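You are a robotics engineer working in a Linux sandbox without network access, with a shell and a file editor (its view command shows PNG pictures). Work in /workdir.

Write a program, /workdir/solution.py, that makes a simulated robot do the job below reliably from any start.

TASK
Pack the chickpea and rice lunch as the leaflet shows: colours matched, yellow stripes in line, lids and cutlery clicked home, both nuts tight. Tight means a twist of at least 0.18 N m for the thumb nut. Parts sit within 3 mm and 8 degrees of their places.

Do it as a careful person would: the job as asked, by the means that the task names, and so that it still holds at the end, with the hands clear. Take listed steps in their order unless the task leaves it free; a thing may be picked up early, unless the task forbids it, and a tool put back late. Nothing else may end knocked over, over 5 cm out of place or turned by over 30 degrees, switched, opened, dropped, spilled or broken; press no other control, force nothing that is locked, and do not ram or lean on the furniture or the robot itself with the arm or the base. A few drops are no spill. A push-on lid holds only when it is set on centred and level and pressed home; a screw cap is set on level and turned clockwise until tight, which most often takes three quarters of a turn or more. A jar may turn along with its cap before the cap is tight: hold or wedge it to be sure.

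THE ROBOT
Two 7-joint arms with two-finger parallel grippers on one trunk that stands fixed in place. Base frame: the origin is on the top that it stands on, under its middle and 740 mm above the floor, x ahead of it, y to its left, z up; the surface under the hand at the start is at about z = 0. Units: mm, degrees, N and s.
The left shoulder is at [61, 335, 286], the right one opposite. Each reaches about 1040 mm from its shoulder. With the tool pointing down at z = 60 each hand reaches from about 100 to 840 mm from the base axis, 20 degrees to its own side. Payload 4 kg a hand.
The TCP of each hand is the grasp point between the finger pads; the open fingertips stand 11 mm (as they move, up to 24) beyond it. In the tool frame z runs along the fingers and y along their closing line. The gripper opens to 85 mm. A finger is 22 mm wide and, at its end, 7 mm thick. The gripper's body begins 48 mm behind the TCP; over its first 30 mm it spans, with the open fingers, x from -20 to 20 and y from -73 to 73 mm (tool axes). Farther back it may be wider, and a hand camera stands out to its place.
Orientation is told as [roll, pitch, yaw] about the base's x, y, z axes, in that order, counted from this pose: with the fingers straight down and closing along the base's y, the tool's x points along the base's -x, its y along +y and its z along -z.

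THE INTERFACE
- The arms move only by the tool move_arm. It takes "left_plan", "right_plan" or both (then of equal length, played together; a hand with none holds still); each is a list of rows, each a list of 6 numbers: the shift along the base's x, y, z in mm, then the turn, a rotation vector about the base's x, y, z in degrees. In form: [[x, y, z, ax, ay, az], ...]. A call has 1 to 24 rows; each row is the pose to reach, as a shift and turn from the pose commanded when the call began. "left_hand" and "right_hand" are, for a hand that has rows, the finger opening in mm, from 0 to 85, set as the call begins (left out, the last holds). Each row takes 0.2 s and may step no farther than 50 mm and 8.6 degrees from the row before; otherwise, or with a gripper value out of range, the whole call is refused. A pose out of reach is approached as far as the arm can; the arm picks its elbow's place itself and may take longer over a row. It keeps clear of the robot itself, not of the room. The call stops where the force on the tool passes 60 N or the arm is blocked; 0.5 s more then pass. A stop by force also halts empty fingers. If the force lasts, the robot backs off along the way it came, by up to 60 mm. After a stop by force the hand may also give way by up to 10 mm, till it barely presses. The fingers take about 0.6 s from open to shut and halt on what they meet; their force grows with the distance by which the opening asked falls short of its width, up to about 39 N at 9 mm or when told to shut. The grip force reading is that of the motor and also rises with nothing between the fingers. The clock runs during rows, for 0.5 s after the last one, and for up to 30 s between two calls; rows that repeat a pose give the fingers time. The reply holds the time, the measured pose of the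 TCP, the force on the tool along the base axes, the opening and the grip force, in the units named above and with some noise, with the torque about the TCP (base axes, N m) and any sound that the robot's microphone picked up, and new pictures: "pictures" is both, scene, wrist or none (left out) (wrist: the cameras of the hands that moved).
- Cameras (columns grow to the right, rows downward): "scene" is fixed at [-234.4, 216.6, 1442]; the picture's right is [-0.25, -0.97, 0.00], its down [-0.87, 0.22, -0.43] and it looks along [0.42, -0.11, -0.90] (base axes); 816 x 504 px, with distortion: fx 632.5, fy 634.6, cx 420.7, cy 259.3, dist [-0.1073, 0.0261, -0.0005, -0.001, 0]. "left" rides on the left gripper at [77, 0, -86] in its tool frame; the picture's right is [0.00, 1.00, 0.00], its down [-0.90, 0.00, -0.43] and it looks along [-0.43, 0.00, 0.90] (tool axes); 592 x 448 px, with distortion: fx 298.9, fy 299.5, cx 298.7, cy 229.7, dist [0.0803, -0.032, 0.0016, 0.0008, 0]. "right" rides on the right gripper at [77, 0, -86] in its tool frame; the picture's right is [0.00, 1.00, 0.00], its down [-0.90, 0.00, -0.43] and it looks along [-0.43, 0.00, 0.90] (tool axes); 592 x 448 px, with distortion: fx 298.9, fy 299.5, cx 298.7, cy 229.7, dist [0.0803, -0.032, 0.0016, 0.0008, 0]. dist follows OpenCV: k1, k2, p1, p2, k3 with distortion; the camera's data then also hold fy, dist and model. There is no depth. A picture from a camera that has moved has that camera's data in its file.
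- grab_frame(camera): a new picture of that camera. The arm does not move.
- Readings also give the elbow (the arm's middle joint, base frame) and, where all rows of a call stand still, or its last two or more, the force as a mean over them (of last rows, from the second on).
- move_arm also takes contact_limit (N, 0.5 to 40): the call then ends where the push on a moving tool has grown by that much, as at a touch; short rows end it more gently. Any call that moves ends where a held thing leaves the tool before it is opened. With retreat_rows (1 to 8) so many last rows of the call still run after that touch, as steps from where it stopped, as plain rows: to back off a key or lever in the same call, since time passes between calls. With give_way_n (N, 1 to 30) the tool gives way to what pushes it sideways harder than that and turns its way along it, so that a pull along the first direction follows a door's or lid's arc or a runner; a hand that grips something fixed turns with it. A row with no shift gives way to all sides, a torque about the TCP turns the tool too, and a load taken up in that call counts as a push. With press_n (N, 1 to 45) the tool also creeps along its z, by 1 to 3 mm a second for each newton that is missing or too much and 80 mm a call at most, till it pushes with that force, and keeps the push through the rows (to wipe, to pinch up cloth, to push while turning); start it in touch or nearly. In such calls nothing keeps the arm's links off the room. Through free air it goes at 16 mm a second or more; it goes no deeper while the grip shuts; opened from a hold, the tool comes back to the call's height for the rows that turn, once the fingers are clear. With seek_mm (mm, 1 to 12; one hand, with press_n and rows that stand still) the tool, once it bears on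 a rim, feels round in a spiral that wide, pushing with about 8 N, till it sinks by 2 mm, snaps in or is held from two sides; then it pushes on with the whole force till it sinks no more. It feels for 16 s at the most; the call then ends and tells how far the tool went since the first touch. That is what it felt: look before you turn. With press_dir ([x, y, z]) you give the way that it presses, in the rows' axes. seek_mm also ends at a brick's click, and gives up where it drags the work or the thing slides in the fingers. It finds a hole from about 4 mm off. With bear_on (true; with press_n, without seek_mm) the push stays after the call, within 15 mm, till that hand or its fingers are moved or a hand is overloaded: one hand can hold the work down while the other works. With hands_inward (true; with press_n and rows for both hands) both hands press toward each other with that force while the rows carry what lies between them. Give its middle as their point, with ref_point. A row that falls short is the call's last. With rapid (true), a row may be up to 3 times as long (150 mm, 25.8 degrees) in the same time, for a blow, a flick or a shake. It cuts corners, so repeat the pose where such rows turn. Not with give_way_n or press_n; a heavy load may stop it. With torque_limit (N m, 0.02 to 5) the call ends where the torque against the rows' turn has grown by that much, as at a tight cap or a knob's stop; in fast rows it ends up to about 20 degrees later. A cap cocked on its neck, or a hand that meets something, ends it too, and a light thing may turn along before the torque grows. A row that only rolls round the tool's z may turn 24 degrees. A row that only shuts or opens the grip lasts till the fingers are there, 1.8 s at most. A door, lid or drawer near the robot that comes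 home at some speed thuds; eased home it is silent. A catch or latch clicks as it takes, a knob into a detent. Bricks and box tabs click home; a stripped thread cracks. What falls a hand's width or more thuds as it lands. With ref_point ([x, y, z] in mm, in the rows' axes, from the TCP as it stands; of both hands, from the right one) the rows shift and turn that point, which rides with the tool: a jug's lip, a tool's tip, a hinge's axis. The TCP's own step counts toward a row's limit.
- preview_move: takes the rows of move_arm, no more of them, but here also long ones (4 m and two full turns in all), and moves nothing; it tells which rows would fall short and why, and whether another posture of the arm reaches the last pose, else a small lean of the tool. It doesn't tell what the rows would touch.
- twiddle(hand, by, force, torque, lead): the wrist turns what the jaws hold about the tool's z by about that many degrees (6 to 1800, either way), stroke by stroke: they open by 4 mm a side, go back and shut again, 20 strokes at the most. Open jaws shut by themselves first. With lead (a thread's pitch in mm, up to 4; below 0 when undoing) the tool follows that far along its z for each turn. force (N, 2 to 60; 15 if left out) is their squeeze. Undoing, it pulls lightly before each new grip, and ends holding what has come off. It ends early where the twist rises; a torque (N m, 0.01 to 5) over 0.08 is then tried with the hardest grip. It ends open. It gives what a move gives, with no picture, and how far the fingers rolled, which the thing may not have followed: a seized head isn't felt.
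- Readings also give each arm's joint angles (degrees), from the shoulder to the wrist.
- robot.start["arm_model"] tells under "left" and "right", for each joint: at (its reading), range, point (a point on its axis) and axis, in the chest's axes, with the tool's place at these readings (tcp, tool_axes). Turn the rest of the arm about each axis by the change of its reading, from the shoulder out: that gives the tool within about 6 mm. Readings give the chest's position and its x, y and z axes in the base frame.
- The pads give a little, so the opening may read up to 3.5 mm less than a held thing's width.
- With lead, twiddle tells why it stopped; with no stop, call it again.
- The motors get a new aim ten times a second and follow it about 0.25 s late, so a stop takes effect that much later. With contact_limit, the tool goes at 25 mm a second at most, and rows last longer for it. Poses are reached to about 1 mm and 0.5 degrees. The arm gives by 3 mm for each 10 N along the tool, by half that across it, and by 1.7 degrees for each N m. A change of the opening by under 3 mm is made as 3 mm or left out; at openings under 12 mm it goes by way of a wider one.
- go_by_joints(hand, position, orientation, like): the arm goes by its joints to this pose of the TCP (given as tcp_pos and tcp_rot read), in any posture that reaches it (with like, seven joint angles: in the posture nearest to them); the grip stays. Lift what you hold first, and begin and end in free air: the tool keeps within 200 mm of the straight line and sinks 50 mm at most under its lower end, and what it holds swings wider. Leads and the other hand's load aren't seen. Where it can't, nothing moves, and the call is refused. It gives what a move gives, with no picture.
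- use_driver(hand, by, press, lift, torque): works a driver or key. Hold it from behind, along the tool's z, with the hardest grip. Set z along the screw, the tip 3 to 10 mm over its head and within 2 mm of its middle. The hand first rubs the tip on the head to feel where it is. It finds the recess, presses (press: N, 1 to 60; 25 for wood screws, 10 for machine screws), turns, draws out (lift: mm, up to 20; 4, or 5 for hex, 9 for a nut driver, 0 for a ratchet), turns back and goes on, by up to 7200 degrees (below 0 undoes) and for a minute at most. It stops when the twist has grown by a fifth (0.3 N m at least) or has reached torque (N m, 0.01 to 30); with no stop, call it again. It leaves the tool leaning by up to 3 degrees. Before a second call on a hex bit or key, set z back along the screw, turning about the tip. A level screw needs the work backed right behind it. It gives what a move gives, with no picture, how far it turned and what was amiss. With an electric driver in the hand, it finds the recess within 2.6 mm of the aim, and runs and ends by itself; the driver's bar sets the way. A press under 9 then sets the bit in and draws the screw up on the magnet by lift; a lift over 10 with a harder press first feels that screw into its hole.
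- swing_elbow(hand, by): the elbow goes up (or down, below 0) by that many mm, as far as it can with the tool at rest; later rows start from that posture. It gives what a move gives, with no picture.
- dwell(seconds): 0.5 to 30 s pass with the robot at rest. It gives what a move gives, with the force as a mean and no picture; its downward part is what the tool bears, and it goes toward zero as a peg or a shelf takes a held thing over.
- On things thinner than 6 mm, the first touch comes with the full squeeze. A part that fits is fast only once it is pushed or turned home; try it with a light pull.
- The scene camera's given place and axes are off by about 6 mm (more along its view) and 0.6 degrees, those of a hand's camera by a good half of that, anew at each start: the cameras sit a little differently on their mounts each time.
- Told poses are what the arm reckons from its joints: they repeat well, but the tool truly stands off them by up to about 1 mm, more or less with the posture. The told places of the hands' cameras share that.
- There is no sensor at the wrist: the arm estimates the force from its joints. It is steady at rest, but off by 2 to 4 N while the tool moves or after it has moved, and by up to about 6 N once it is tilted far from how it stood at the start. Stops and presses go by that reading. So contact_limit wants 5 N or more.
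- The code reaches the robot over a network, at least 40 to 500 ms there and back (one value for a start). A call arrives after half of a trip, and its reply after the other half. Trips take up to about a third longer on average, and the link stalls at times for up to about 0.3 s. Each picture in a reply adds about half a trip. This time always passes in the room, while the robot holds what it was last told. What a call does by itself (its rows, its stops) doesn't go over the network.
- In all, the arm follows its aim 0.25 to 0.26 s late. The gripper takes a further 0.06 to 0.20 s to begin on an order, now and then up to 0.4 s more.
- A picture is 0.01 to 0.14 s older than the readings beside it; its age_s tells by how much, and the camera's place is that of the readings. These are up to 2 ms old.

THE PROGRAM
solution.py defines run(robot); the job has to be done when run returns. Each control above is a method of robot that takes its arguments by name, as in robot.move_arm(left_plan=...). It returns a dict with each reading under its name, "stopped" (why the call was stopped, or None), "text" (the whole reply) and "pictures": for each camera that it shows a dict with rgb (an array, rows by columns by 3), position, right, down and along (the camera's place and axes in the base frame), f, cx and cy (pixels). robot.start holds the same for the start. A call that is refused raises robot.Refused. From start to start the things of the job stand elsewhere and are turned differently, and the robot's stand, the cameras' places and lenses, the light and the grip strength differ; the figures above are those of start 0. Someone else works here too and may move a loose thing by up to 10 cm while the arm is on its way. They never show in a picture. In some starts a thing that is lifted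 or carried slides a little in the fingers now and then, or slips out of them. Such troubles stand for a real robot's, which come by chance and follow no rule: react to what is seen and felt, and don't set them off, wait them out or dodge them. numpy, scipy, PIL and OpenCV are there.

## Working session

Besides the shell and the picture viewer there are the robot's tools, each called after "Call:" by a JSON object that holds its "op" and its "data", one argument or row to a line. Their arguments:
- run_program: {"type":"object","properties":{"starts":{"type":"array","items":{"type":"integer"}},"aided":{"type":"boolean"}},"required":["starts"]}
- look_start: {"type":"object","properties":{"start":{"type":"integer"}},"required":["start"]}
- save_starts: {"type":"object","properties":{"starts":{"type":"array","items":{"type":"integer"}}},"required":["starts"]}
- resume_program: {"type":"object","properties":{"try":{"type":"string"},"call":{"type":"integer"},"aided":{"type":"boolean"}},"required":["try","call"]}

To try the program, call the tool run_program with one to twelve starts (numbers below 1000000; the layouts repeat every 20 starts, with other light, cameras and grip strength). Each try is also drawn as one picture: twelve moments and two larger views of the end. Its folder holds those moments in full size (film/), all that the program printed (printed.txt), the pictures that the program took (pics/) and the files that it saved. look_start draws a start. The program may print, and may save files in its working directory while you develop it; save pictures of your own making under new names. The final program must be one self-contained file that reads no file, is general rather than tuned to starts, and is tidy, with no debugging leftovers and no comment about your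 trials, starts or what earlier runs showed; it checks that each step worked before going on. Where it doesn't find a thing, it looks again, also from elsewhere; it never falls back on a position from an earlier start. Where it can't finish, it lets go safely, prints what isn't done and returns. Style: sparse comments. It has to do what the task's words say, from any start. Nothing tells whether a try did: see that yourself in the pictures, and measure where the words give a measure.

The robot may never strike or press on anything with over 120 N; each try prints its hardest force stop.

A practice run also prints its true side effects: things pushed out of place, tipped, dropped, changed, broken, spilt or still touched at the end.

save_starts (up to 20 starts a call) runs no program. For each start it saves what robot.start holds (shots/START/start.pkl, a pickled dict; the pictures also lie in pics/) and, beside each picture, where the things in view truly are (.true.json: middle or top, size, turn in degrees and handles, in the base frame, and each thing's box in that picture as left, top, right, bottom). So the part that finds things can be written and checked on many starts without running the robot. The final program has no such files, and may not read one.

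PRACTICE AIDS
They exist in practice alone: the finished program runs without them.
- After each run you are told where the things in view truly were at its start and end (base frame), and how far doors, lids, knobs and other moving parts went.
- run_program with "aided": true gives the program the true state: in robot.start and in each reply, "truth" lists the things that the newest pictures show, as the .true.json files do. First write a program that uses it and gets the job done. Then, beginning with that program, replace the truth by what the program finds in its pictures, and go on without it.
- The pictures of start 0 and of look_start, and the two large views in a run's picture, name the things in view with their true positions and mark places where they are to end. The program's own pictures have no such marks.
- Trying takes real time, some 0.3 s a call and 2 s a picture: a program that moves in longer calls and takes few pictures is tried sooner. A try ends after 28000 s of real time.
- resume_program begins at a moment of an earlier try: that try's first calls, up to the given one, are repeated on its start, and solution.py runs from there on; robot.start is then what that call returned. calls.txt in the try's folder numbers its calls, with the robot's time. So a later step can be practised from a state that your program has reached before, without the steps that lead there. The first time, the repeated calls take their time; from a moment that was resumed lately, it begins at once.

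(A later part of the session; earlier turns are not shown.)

View /workdir/v/a.png

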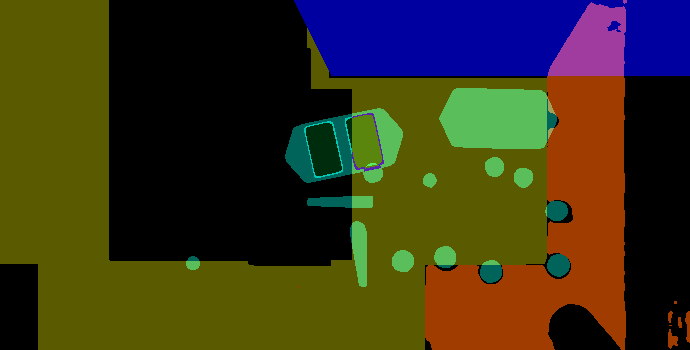

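```bash
cd /workdir; ls; wc -l src/*.py; cat build.py
```

```text
base.py
build.py
cs.py
ex1.py
hs.py
hs2.py
lg.sh
lib.py
mkresume.py
mont.py
mount0.pkl
mount0b.pkl
pics
runs
sfm.py
shape.py
shape2.py
shots
sm.sh
solution.py
src
start0
sv.py
t1.py
t10.py
t11.py
t12.py
t13.py
t14.py
t15.py
t16.py
t17.py
t18.py
t19.py
t2.py
t20.py
t3.py
t4.py
t5.py
t6.py
t7.py
t8.py
t9.py
th.py
tl.py
tm.py
v
   238 src/arm.py
   161 src/find.py
   203 src/geo.py
    11 src/head.py
   442 src/job.py
   184 src/look.py
    89 src/parts.py
   124 src/plan.py
   239 src/vis.py
    14 src/x_fault.py
    53 src/x_log.py
    59 src/x_mech.py
    22 src/x_nut.py
    26 src/x_reach.py
    16 src/x_resume.py
    13 src/x_survey.py
  1894 total
import sys,os,re
ORDER=['head','geo','parts','vis','find','arm','plan','look','job']
def source(extra=()):
    return '\n\n'.join(open(f'/workdir/src/{n}.py').read() for n in list(ORDER)+list(extra) if os.path.exists(f'/workdir/src/{n}.py'))
if __name__=='__main__':
    s=source(sys.argv[1:])
    if not sys.argv[1:]: s=re.sub(r'(?m)^ *note\(.*\n','',s)
    compile(s,'solution.py','exec')
    open('/workdir/solution.py','w').write(s)
```

```bash
cd /workdir; cat src/head.py src/geo.py src/parts.py src/vis.py
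```

```text
"""Packs the chickpea and rice lunch box in the order of its leaflet."""
import copy
from collections import namedtuple
from contextlib import contextmanager, suppress
from functools import lru_cache
from itertools import product

import cv2
import numpy as np
from numpy.linalg import inv
from scipy.spatial.transform import Rotation
# ---------------------------------------------------------------- geometry

def shift(x=0.0, y=0.0, z=0.0):
    T = np.eye(4)
    T[:3, 3] = x, y, z
    return T


def twist(move=(0, 0, 0), degrees=(0, 0, 0)):
    T = shift(*move)
    T[:3, :3] = cv2.Rodrigues(np.radians(np.asarray(degrees, float)))[0]
    return T


def turn(x=0.0, y=0.0, z=0.0):
    return twist(degrees=(x, y, z))


def apply(T, points):
    return np.asarray(points, float) @ T[:3, :3].T + T[:3, 3]


def rotvec(T):
    return Rotation.from_matrix(T[:3, :3]).as_rotvec(degrees=True)


def wrap(degrees, period=360.0):
    return (degrees + period / 2) % period - period / 2


def yaw_of(T):
    """Heading of a frame, read from its y axis."""
    return np.degrees(np.arctan2(-T[0, 1], T[1, 1]))


def tilt_of(T):
    return np.degrees(np.arccos(np.clip(T[2, 2], -1, 1)))


def distance(A, B):
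    return np.linalg.norm(A[:3, 3] - B[:3, 3])


def angle(A, B):
    return np.linalg.norm(rotvec(A @ inv(B)))


def levelled(T, z=None):
    return shift(T[0, 3], T[1, 3], T[2, 3] if z is None else z) @ turn(z=yaw_of(T))


def rounded(length, width, radius):
    corners = []
    for k, (sx, sy) in enumerate(((1, 1), (-1, 1), (-1, -1), (1, -1))):
        a = np.radians(np.linspace(90 * k, 90 * k + 90, 13))
        corners.append(np.c_[sx * (length / 2 - radius) + radius * np.cos(a),
                             sy * (width / 2 - radius) + radius * np.sin(a)])
    return np.vstack(corners)


def oval(length, width=None):
    a = np.radians(np.arange(0, 360, 6))
    return np.c_[length / 2 * np.cos(a), (width or length) / 2 * np.sin(a)]


FACETS = np.c_[np.cos(np.radians(np.arange(0, 360, 15))), np.sin(np.radians(np.arange(0, 360, 15)))]


class Solid:
    """A convex outline drawn out along z; with a wall it is an open cup. Without a colour it shows no edges."""

    def __init__(self, outline, low, high, colour=None, at=None, wall=0.0, floor=0.0, hole=False):
        self.outline = np.asarray(outline, float)
        self.low, self.high, self.colour = low, high, colour
        self.wall, self.floor, self.hole = wall, floor, hole
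        self.at = np.eye(4) if at is None else at
        self.reach = (self.outline @ FACETS.T).max(0)
        self.middle = apply(self.at, np.r_[self.outline.mean(0), (low + high) / 2])
        self.radius = np.hypot(np.linalg.norm(self.outline - self.outline.mean(0), axis=1).max(), (high - low) / 2)
        sides = np.roll(self.outline, -1, 0) - self.outline
        length = np.linalg.norm(sides, axis=1)
        ends = np.cumsum(length)
        count = int(np.clip(ends[-1] / 3, 12, 120))
        along = (np.arange(count) + 0.5) * ends[-1] / count
        k = np.searchsorted(ends, along)
        self.tangents = sides[k] / length[k, None]
        self.points = self.outline[k] + self.tangents * (along - ends[k] + length[k])[:, None]
        self.normals = np.c_[self.tangents[:, 1], -self.tangents[:, 0]]

    def clearance(self, pose, points):
        """Distance of the points from the solid, negative inside."""
        p = apply(inv(pose @ self.at), points)
        side = (p[:, :2] @ FACETS.T - self.reach).max(1)
        rise = np.maximum(p[:, 2] - self.high, self.low - p[:, 2])
        outer = np.hypot(np.maximum(side, 0), np.maximum(rise, 0)) + np.minimum(np.maximum(side, rise), 0)
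        if self.wall:
            outer = np.maximum(outer, np.minimum(-side - self.wall, p[:, 2] - self.low - self.floor))
        return outer

    def hides(self, pose, points, eye, grow=0.0):
        """Which of the points the solid hides from the eye."""
        back = inv(pose @ self.at)
        p = apply(back, points)
        d = apply(back, eye) - p
        rate = d[:, :2] @ FACETS.T
        rate[np.abs(rate) < 1e-9] = 1e-9
        room = self.reach - p[:, :2] @ FACETS.T
        dz = np.where(np.abs(d[:, 2]) < 1e-9, 1e-9, d[:, 2])
        t0, t1 = (self.low - grow - p[:, 2]) / dz, (self.high + grow - p[:, 2]) / dz
        first = np.maximum(np.minimum(t0, t1), 0.6 / np.linalg.norm(d, axis=1))
        last = np.minimum(np.maximum(t0, t1), 1)

        def span(offset):
            t = (room + offset) / rate
            return (np.maximum(first, np.where(rate < 0, t, -1).max(1)),
                    np.minimum(last, np.where(rate > 0, t, 2).min(1)))

        a, b = span(grow)
        if not self.wall:
            return b > a
        c, e = span(-self.wall - grow)
        sunk = np.minimum(p[:, 2] + a * dz, p[:, 2] + b * dz) < self.low + self.floor - 0.5
        return (b > a) & ((c > a + 1e-6) | (e < b - 1e-6) | sunk)

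    def skin(self, step=8.0):
        rim = self.points[::max(1, int(step / 3))]
        levels = np.linspace(self.low, self.high, int(np.ceil((self.high - self.low) / step)) + 1)
        return apply(self.at, np.vstack([np.c_[rim, np.full(len(rim), z)] for z in levels]))

    def edges(self, eye):
        """Edge points that face the eye, with their tangents, outward directions and kinds."""
        eye = apply(inv(self.at), eye)
        sight = eye[:2] - self.points
        lean = (sight * self.normals).sum(1) / np.hypot(np.linalg.norm(sight, axis=1), eye[2] - self.high)
        pixel = np.linalg.norm(eye) / 300
        depth = lean * (self.high - self.low) / pixel
        found = []

        def add(keep, z, kind, inset=0.0, sign=1):
            zero = np.zeros(keep.sum())
            found.append((np.c_[(self.points - inset * self.normals)[keep], zero + z],
                          np.c_[self.tangents[keep], zero], sign * np.c_[self.normals[keep], zero], zero + kind))

        if self.hole:
            add(np.ones(len(lean), bool), self.high, CREASE, sign=-1)
        else:
            add(lean <= 0, self.high, OUTLINE)
            add(lean > 0, self.low, FOOT)
            if not self.wall or self.wall > 2 * pixel:
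                add(depth > 3, self.high, CREASE)
            if self.wall > 2 * pixel:
                add(lean < -0.05, self.high, CREASE, self.wall, -1)
            if self.wall:
                add((lean > 0) & (depth + self.wall / pixel > 1.5), self.high, LIP, self.wall, -1)
            ray = self.outline - eye[:2]
            aim = ray.mean(0)
            if self.high - self.low > 8 and np.linalg.norm(aim) > 1 and (eye[:2] @ FACETS.T > self.reach + 2).any():
                bearing = np.arctan2(aim[0] * ray[:, 1] - aim[1] * ray[:, 0], ray @ aim)
                z = np.arange(self.low + 2.5, self.high - 2, 3.0)
                for k, sign in ((bearing.argmax(), 1), (bearing.argmin(), -1)):
                    out = sign * np.array([-ray[k, 1], ray[k, 0], 0]) / np.linalg.norm(ray[k])
                    found.append((np.c_[np.tile(self.outline[k], (len(z), 1)), z], np.tile([0, 0, 1.0], (len(z), 1)),
                                  np.tile(out, (len(z), 1)), np.full(len(z), OUTLINE)))
        points, tangents, outward, kinds = (np.concatenate(f) for f in zip(*found))
        R = self.at[:3, :3]
        return apply(self.at, points), tangents @ R.T, outward @ R.T, kinds.astype(int)


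OUTLINE, FOOT, CREASE, LIP = range(4)


def block(x0, x1, y0, y1, z0, z1, colour=None, radius=0.3):
    return Solid(rounded(x1 - x0, y1 - y0, radius), z0, z1, colour, shift((x0 + x1) / 2, (y0 + y1) / 2))


def fingertip(gap):
    """How far the fingertips stand beyond the TCP."""
    return np.sqrt(57.5 ** 2 - (gap / 2 - 5.7) ** 2) - 33


@lru_cache(None)
def fingers(gap):
    """The solids of the hand that its camera can see, in the tool frame."""
    tip, half = fingertip(gap), gap / 2

    def side(profile, width):
        upright = np.array([[0, 0, 1, 0], [1, 0, 0, 0], [0, 1, 0, 0], [0, 0, 0, 1.0]])
        return [Solid(profile, -width / 2, width / 2, at=flip @ upright) for flip in (np.eye(4), turn(z=180))]

    return (side([(half, tip - 38), (half + 8, tip - 38), (half + 7, tip), (half, tip)], 22)
            + side([(half + 5, tip - 50), (half + 14, tip - 50), (half + 12, tip - 22), (half + 7, tip - 10),
                    (half + 5, tip - 10)], 16)
            + side([(half + 2, tip - 52), (half + 28, tip - 58), (half + 31, tip - 50), (half + 13, tip - 32),
                    (half + 2, tip - 38)], 28)
            + side([(8, -84), (68, -92), (half + 31, tip - 52), (half + 2, tip - 42)], 28)
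            + side([(7, -84), (20, -90), (half + 14, tip - 47), (half + 2, tip - 40)], 40)
            + [block(-22, 22, -40, 40, -90, -62)])


@lru_cache(None)
def gripper(gap):
    return fingers(gap) + [Solid(oval(78), -150, -76), Solid(oval(94), -330, -145), block(35, 106, -26, 26, -128, -66),
                           block(-58, -30, -15, 15, -128, -85), block(30, 70, -46, 46, -172, -145)]
# ---------------------------------------------------------------- the parts (origin: middle of the underside)

MAT = 6.0
ROD, ROD_TOP = 106.0, 128.0
DEEP, SHALLOW, FLOOR, PLATE, EAR = 62.0, 44.0, 4.0, 5.0, 8.0
FRAMES = {'white': -42.0, 'red': 42.0}
RINGS = {'orange': (45.0, 26.0), 'blue': (-45.0, 26.0), 'yellow': (45.0, -26.0), 'green': (-45.0, -26.0)}
CLIPS = {'black': 36.0, 'white': -36.0}
CUTLERY = ('fork', 'spoon')
CONTENTS = {'red tub': ('red', 'orange'), 'white tub': ('grain',), 'orange pot': ('orange', 'red'),
            'blue pot': ('blue', 'cream'), 'yellow pot': ('yellow', 'cream')}


def shapes(kind, colour):
    body = rounded(186, 116, 7)
    ends = [shift(-ROD), shift(ROD)]

    def ears(height):
        return [Solid(oval(size), 0, height, 'teal', at, hole=size < 10) for size in (21.4, 7.7) for at in ends]

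    if kind == 'rods':
        return [Solid(oval(5.4), 114, ROD_TOP - 0.3, 'steel', at) for at in ends]
    if kind == 'deep':
        return ([Solid(body, 0, DEEP, 'teal', wall=2.4, floor=FLOOR)]
                + [Solid(rounded(61, 106, 1), FLOOR, 10, c, shift(x), wall=3.4) for c, x in FRAMES.items()]
                + [Solid(rounded(25, 24.5, 6), 0, 10, 'teal', at) for at in ends]
                + [Solid(oval(5.4), 10, 114, None, at) for at in ends] + shapes('rods', 'steel'))
    if kind == 'shallow':
        return ([Solid(body, 0, SHALLOW, 'teal', wall=2.4, floor=FLOOR)] + ears(9.5)
                + [Solid(oval(45.4), FLOOR, 10, c, shift(*at), wall=2.8) for c, at in RINGS.items()])
    if kind == 'cover':
        return ([Solid(body, 0, PLATE - 0.3, 'teal')] + ears(EAR)
                + [block(-44.4, 44.4, -6, 6, 26, 35, 'teal', 2), block(-43, -33, -6, 6, 5, 26), block(33, 43, -6, 6, 5, 26)]
                + [block(-12, 12, -58.4, -49, 5.2, 5.6, 'yellow')]
                + [block(x - 5, x + 5, y + dy - 1.3, y + dy + 1.3, PLATE, 13.5, c)
                   for c, y in CLIPS.items() for x in (-55, 8) for dy in (-9, 9)])
    if kind == 'tub':
        return [Solid(rounded(52, 98, 4), 0, 46, colour, wall=1.4, floor=38)]
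    if kind == 'lid':
        return [Solid(rounded(57.3, 103.3, 1), 0, 12, colour)]
    if kind == 'pot':
        return [Solid(oval(38), 0, 30, colour, wall=1.2, floor=25)]
    if kind == 'cap':
        return [Solid(oval(42.6), 0, 12, colour)]
    if kind == 'nut':
        at = np.eye(4)
        return [Solid(oval(size), 4.5, 15.7, colour, at, hole=size < 10) for size in (26.5, 6.7)] + [Solid(oval(14), 0, 4.5)]
    if kind == 'spoon':
        return [block(-65, 23, -7, 7, 6.5, 10, colour, 2), block(-64, 23, -6, 6, 0, 6),
                Solid(oval(44.5, 31), 9.5, 11, colour, shift(43.5))]
    return [block(-65, 22, -6.7, 6.7, 1.5, 10, colour, 2),
            Solid([(20, -6), (34, -11.5), (65, -11.5), (65, 11.5), (34, 11.5), (20, 6)], 2, 5, colour)]


class Part:
    def __init__(self, kind, colour):
        self.kind, self.colour = kind, colour
        self.name = kind if colour == 'teal' or kind in ('nut', *CUTLERY) else f'{colour} {kind}'
        self.solids = shapes(kind, colour)
        self.height = self.solids[0].high
        self.period = {'tub': 180, 'lid': 180, 'pot': 0, 'cap': 0, 'nut': 0}.get(kind, 360)
        self.looks = CONTENTS.get(self.name, (colour,))
        self.skin = np.vstack([s.skin() for s in self.solids if not s.hole and s.high - s.low > 1])
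        self.radius = np.linalg.norm(self.skin[:, :2], axis=1).max()
        self.pose = self.last = None

    def lose(self, pose):
        self.pose, self.last = None, pose


class Assembly:
    """Parts that stand together, in the frame of the first."""

    def __init__(self, parts):
        self.colour, self.looks, self.height = parts[0].colour, parts[0].looks, parts[0].height
        self.solids = []
        for part in parts:
            frames = {id(s.at): inv(parts[0].pose) @ part.pose @ s.at for s in part.solids}
            for solid in part.solids:
                self.solids.append(copy.copy(solid))
                self.solids[-1].at = frames[id(solid.at)]
                self.solids[-1].middle = apply(inv(parts[0].pose) @ part.pose, solid.middle)


def kit():
    return ([Part(kind, 'teal') for kind in ('deep', 'shallow', 'cover')]
            + [Part(kind, colour) for kind in ('lid', 'tub') for colour in FRAMES]
            + [Part(kind, colour) for kind in ('cap', 'pot') for colour in RINGS]
            + [Part('spoon', 'white'), Part('fork', 'black'), Part('nut', 'black'), Part('nut', 'black')])
# ---------------------------------------------------------------- pictures

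CAMERA = shift(76.8, 0, -86.3) @ np.array([[0, -0.9026, -0.4305, 0], [1, 0, 0, 0], [0, -0.4305, 0.9026, 0], [0, 0, 0, 1]])
HUES = {'red': (-38, 22, 0.30), 'orange': (28, 69, 0.33), 'yellow': (71, 112, 0.36), 'green': (122, 172, 0.33),
        'teal': (176, 218, 0.30), 'blue': (222, 268, 0.40)}


def ramp(value, start, end):
    return np.clip((value - start) / (end - start), 0, 1)


def tones(rgb):
    """Red over green, green over blue and brightness, as logarithms."""
    log = np.log(np.asarray(rgb, np.float32) + 6)
    return np.stack([log[..., 0] - log[..., 1], log[..., 1] - log[..., 2], log.mean(-1)], -1)


def likeness(tone, colour):
    """How much tones, taken relative to the mat's, look like the colour."""
    a, b, light = tone[..., 0], tone[..., 1], tone[..., 2]
    if colour in HUES:
        start, end, strength = HUES[colour]
        off = np.abs(wrap(np.degrees(np.arctan2(b, a)) - (start + end) / 2))
        return ramp(off - (end - start) / 2, 5, -5) * ramp(np.hypot(a, b), strength - 0.1, strength + 0.1)
    if colour == 'steel':
        return ramp(a, -0.25, -0.12) * ramp(light, -0.7, -0.4)
    if colour == 'cream':
        return ramp(light, 0.25, 0.45) * ramp(a, 0.15, 0.05)
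    if colour == 'mat':
        return ramp(np.hypot(a, b), 0.11, 0.06) * ramp(np.abs(light + 0.2), 0.6, 0.45)
    if colour == 'wood':
        return ramp(a, 0.06, 0.12) * ramp(np.hypot(a - 0.15, b - 0.05), 0.25, 0.18)
    if colour == 'paper':
        return ramp(np.hypot(a + 0.05, b + 0.1), 0.25, 0.18) * ramp(light, 0.15, 0.3)
    grey = ramp(np.hypot(a + 0.1, b + 0.16), 0.34, 0.2)
    if colour == 'white':
        return grey * ramp(light - 2.5 * np.clip(b, -0.15, 0.1), 0.15, 0.55)
    return grey * ramp(light + 1.5 * np.clip(b, -0.2, 0), -0.4, -0.7)


class View:
    """A picture of a hand's camera. The mount is the hand's own array, so calibration reaches earlier views."""

    def __init__(self, picture, tcp, gap, mount, mat):
        self.rgb = np.asarray(picture['rgb'], np.float32)
        self.focal = np.array([picture['f'], picture.get('fy', picture['f'])])
        self.centre = np.array([picture['cx'], picture['cy']])
        self.dist = np.asarray(picture.get('dist', np.zeros(5)), float)
        axes = np.stack([picture['right'], picture['down'], picture['along']], 1)
        self.tool = shift(*tcp)
        self.tool[:3, :3] = Rotation.from_matrix(axes @ CAMERA[:3, :3].T).as_matrix()
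        self.gap, self.mount = int(round(gap)), mount
        self.mat = self.mat_tone(mat)
        self.masks, self.load = {}, []

    def mat_tone(self, usual):
        tone = tones(cv2.resize(self.rgb[:int(0.58 * len(self.rgb))], None, fx=0.2, fy=0.2,
                                interpolation=cv2.INTER_AREA)).reshape(-1, 3)
        found = np.array(usual, float)
        for width in (0.07, 0.05, 0.04):
            near = np.hypot(*(tone[:, :2] - found[:2]).T) < width
            if near.mean() < 0.08:
                return np.array(usual, float)
            found = np.r_[np.median(tone[near, :2], 0), np.percentile(tone[near, 2], 60)]
        return found

    @property
    def pose(self):
        return self.tool @ CAMERA @ twist(self.mount[:3], self.mount[3:])

    def pixels(self, q):
        """Pixels of points given in the camera's frame."""
        depth = np.maximum(q[..., 2], 1.0)
        x, y = np.clip(q[..., 0] / depth, -1.5, 1.5), np.clip(q[..., 1] / depth, -1.5, 1.5)
        k1, k2, p1, p2, k3 = self.dist
        r = x * x + y * y
        gain = 1 + r * (k1 + r * (k2 + r * k3))
        return np.stack([x * gain + 2 * p1 * x * y + p2 * (r + 2 * x * x),
                         y * gain + 2 * p2 * x * y + p1 * (r + 2 * y * y)], -1) * self.focal + self.centre

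    def project(self, points):
        return self.pixels(apply(inv(self.pose), points))

    def within(self, uv, border=3):
        size = np.array(self.rgb.shape[1::-1])
        return ((uv > border) & (uv < size - 1 - border)).all(-1)

    def sample(self, uv, image=None):
        uv = np.asarray(uv, np.float32)
        flat = uv.reshape(-1, uv.shape[-2], 2)
        image = self.rgb if image is None else image
        out = cv2.remap(image, flat[..., 0], flat[..., 1], cv2.INTER_LINEAR, borderMode=cv2.BORDER_REPLICATE)
        return out.reshape(uv.shape[:-1] + image.shape[2:])

    def mask(self, colour):
        """An image of how much each pixel looks like the colour, or is clear of the hand."""
        if colour not in self.masks:
            if colour == 'clear':
                image = np.ones(self.rgb.shape[:2], np.float32)
                for solid in fingers(self.gap):
                    hull = cv2.convexHull(np.round(self.project(apply(self.tool, solid.skin()))).astype(np.int32))
                    cv2.fillConvexPoly(image, hull, 0)
                image = cv2.erode(image, np.ones((17, 17)))
            elif colour == 'grain':
                tone = tones(self.rgb) - self.mat
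                down, across = np.gradient(cv2.GaussianBlur(tone[..., 2], (0, 0), 1))
                a, b, c = (cv2.GaussianBlur(k, (0, 0), 2.5) for k in (down * down, down * across, across * across))
                speckle = np.sqrt(np.maximum((a + c) / 2 - np.hypot((a - c) / 2, b), 0))
                off = np.linalg.norm((cv2.blur(tone, (5, 5)) - (0.04, 0.07, -0.05)) * (1, 1, 0.4), axis=-1)
                image = ramp(speckle - np.median(speckle), 0.006, 0.016) * ramp(off, 0.2, 0.12)
            else:
                image = likeness(tones(cv2.GaussianBlur(self.rgb, (0, 0), 0.7)) - self.mat, colour)
            self.masks[colour] = np.uint8(255 * image + 0.5)
        return self.masks[colour] / np.float32(255)

    def clear(self, uv):
        return self.within(uv) * self.sample(uv, self.mask('clear'))

    def hidden(self, points, obstacles, grow=1.0):
        """Which points the hand, its load or the obstacles, pairs of a solid and its pose, hide."""
        eye = self.pose[:3, 3]
        rays = points - eye
        length = np.linalg.norm(rays, axis=1)
        out = np.zeros(len(points), bool)
        for solid, pose, margin in ([(s, self.tool, grow) for s in fingers(self.gap)]
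                                    + [(s, p, 0.3) for s, p in [*obstacles, *self.load] if not s.hole]):
            to = apply(pose, solid.middle) - eye
            along = np.clip(rays @ to / length, 0, length)
            near = ~out & (to @ to - 2 * along * (rays @ to) / length + along ** 2 < (solid.radius + margin + 1) ** 2)
            if near.any():
                out[near] = solid.hides(pose, points[near], eye, margin)
        return out


class Sighting:
    """The edges of a part that one view should show, and the edges that its picture does show near them."""

    def __init__(self, view, part, pose, obstacles=(), grow=1.0):
        self.view = view
        eye = apply(inv(pose), view.pose[:3, 3])
        found = []
        for solid in part.solids:
            if solid.colour:
                points, tangents, outward, kinds = solid.edges(eye)
                world = apply(pose, points)
                keep = view.within(view.project(world))
                if keep.any():
                    others = [(s, pose) for s in part.solids if s is not solid and not (solid.hole and s.at is solid.at)]
                    keep[keep] = ~view.hidden(world[keep], others + list(obstacles), grow)
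                found.append([f[keep] for f in (points, tangents, outward, kinds, np.full(len(keep), solid.colour, 'U6'))])
        self.points, self.tangents, self.outward, self.kinds, self.colours = (np.concatenate(f) for f in zip(*found))
        self.expected = len(self.points)
        self.foods = [c for c in part.looks if c not in (part.colour, 'grain')]

    def search(self, placed, reach):
        """Lists the likely edges across each model edge; placed takes the part into the camera's frame."""
        view = self.view
        self.start = view.pixels(apply(placed, self.points))
        along = view.pixels(apply(placed, self.points + 0.1 * self.tangents)) - self.start
        along /= np.linalg.norm(along, axis=1, keepdims=True) + 1e-12
        out = view.pixels(apply(placed, self.points + 0.1 * self.outward)) - self.start
        self.normals = np.c_[along[:, 1], -along[:, 0]]
        self.normals *= np.where((self.normals * out).sum(1) < 0, -1, 1)[:, None]
        steps = np.arange(-reach - 2, reach + 2.1, 0.5)
        line = self.start[:, None] + steps[None, :, None] * self.normals[:, None]
        colour = sum(view.sample(line + k * along[:, None]) for k in (-1.2, 0, 1.2)) / 3
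        tone = tones(colour) - view.mat
        food = np.max([np.zeros(tone.shape[:2])] + [likeness(tone, name) for name in self.foods], 0)
        like = food.copy()
        for name in set(self.colours):
            rows = self.colours == name
            like[rows] = np.maximum(like[rows], likeness(tone[rows], name))
        linear = (colour / 255) ** GAMMA
        slope = (linear[:, 5:-3] - linear[:, 3:-5]) + 0.5 * (linear[:, 6:-2] - linear[:, 2:-6])
        scale = np.maximum(linear[:, 6:-2], linear[:, 2:-6]).mean(-1) + 0.02
        rate = np.linalg.norm(slope, axis=-1)
        inside = np.maximum(like[:, :-8], like[:, 2:-6])
        outside = like[:, 8:]
        darker = ramp(-slope.sum(-1) / (rate + 1e-9), 0, 1)
        kinds = self.kinds[:, None]
        lip = np.maximum(inside * np.maximum(darker, 1 - outside), food[:, 8:] * (1 - food[:, :-8]))
        match = np.where(kinds == LIP, lip, inside * np.where(kinds == CREASE, darker, 1 - 0.6 * outside))
        contrast = rate / scale
        merit = contrast ** 2 / (contrast ** 2 + 0.2 ** 2) * (0.08 + 0.92 * match)
        peak = (rate[:, 1:-1] >= rate[:, :-2]) & (rate[:, 1:-1] > rate[:, 2:])
        merit = merit[:, 1:-1] * peak * (0.4 + 0.6 * rate[:, 1:-1] / (rate.max(1, keepdims=True) + 1e-9))
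        best = np.argsort(-merit, 1)[:, :4]
        a, b, c = (np.take_along_axis(rate, best + k, 1) for k in range(3))
        self.offsets = steps[5:-5][best] + 0.5 * np.clip(0.5 * (a - c) / np.minimum(a - 2 * b + c, -1e-9), -0.5, 0.5)
        self.merits = np.take_along_axis(merit, best, 1)

    def travel(self, placed):
        return ((self.view.pixels(apply(placed, self.points)) - self.start) * self.normals).sum(1)

    def pull(self, travel, blur):
        """For each edge point, how far the picture's edge lies from it and how much that counts."""
        miss = self.offsets - travel[:, None]
        weight = self.merits * np.exp(-0.5 * (miss / blur) ** 2)
        total = weight.sum(1)
        return (weight * miss).sum(1) / (total + 1e-9), total / (total + 0.25) * np.where(self.kinds == FOOT, 0.5, 1)

    def support(self, placed):
        miss = self.offsets - self.travel(placed)[:, None]
        return (np.minimum(self.merits / 0.5, 1) * np.exp(-0.5 * miss ** 2)).max(1)


GAMMA = 1.5


def align(look, place, spread, stages):
    """Fits parameters, whose prior is 0 +- spread, so that model edges meet the pictures' edges.

    look(x) gives the sightings, place(x) for each of them the part's pose in the camera's frame.
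    Returns the parameters, the mean support of the edge points and their number."""
    x, spread = np.zeros(len(spread)), np.asarray(spread, float)
    for blur in stages:
        sightings = look(x)
        used = [k for k, s in enumerate(sightings) if s.expected]
        if not used:
            return x, 0.0, 0
        placed = place(x)
        for k in used:
            sightings[k].search(placed[k], np.ceil(2.2 * blur + 1))

        def travels(at):
            poses = place(at)
            return [sightings[k].travel(poses[k]) for k in used]

        origin, base = x.copy(), travels(x)
        slopes = np.stack([np.concatenate(travels(x + 0.01 * e)) - np.concatenate(base) for e in np.eye(len(x))], 1) / 0.01
        cuts = np.cumsum([len(b) for b in base])[:-1]
        for _ in range(8):
            now = np.split(np.concatenate(base) + slopes @ (x - origin), cuts)
            miss, weight = (np.concatenate(v) for v in zip(*(sightings[k].pull(t, blur) for k, t in zip(used, now))))
            weight = weight / max(blur, 1.2) ** 2
            x = x + np.linalg.solve(slopes.T * weight @ slopes + np.diag(spread ** -2), slopes.T @ (weight * miss) - x / spread ** 2)
    placed = place(x)
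    support = np.concatenate([sightings[k].support(placed[k]) for k in used])
    return x, support.mean(), len(support)
```

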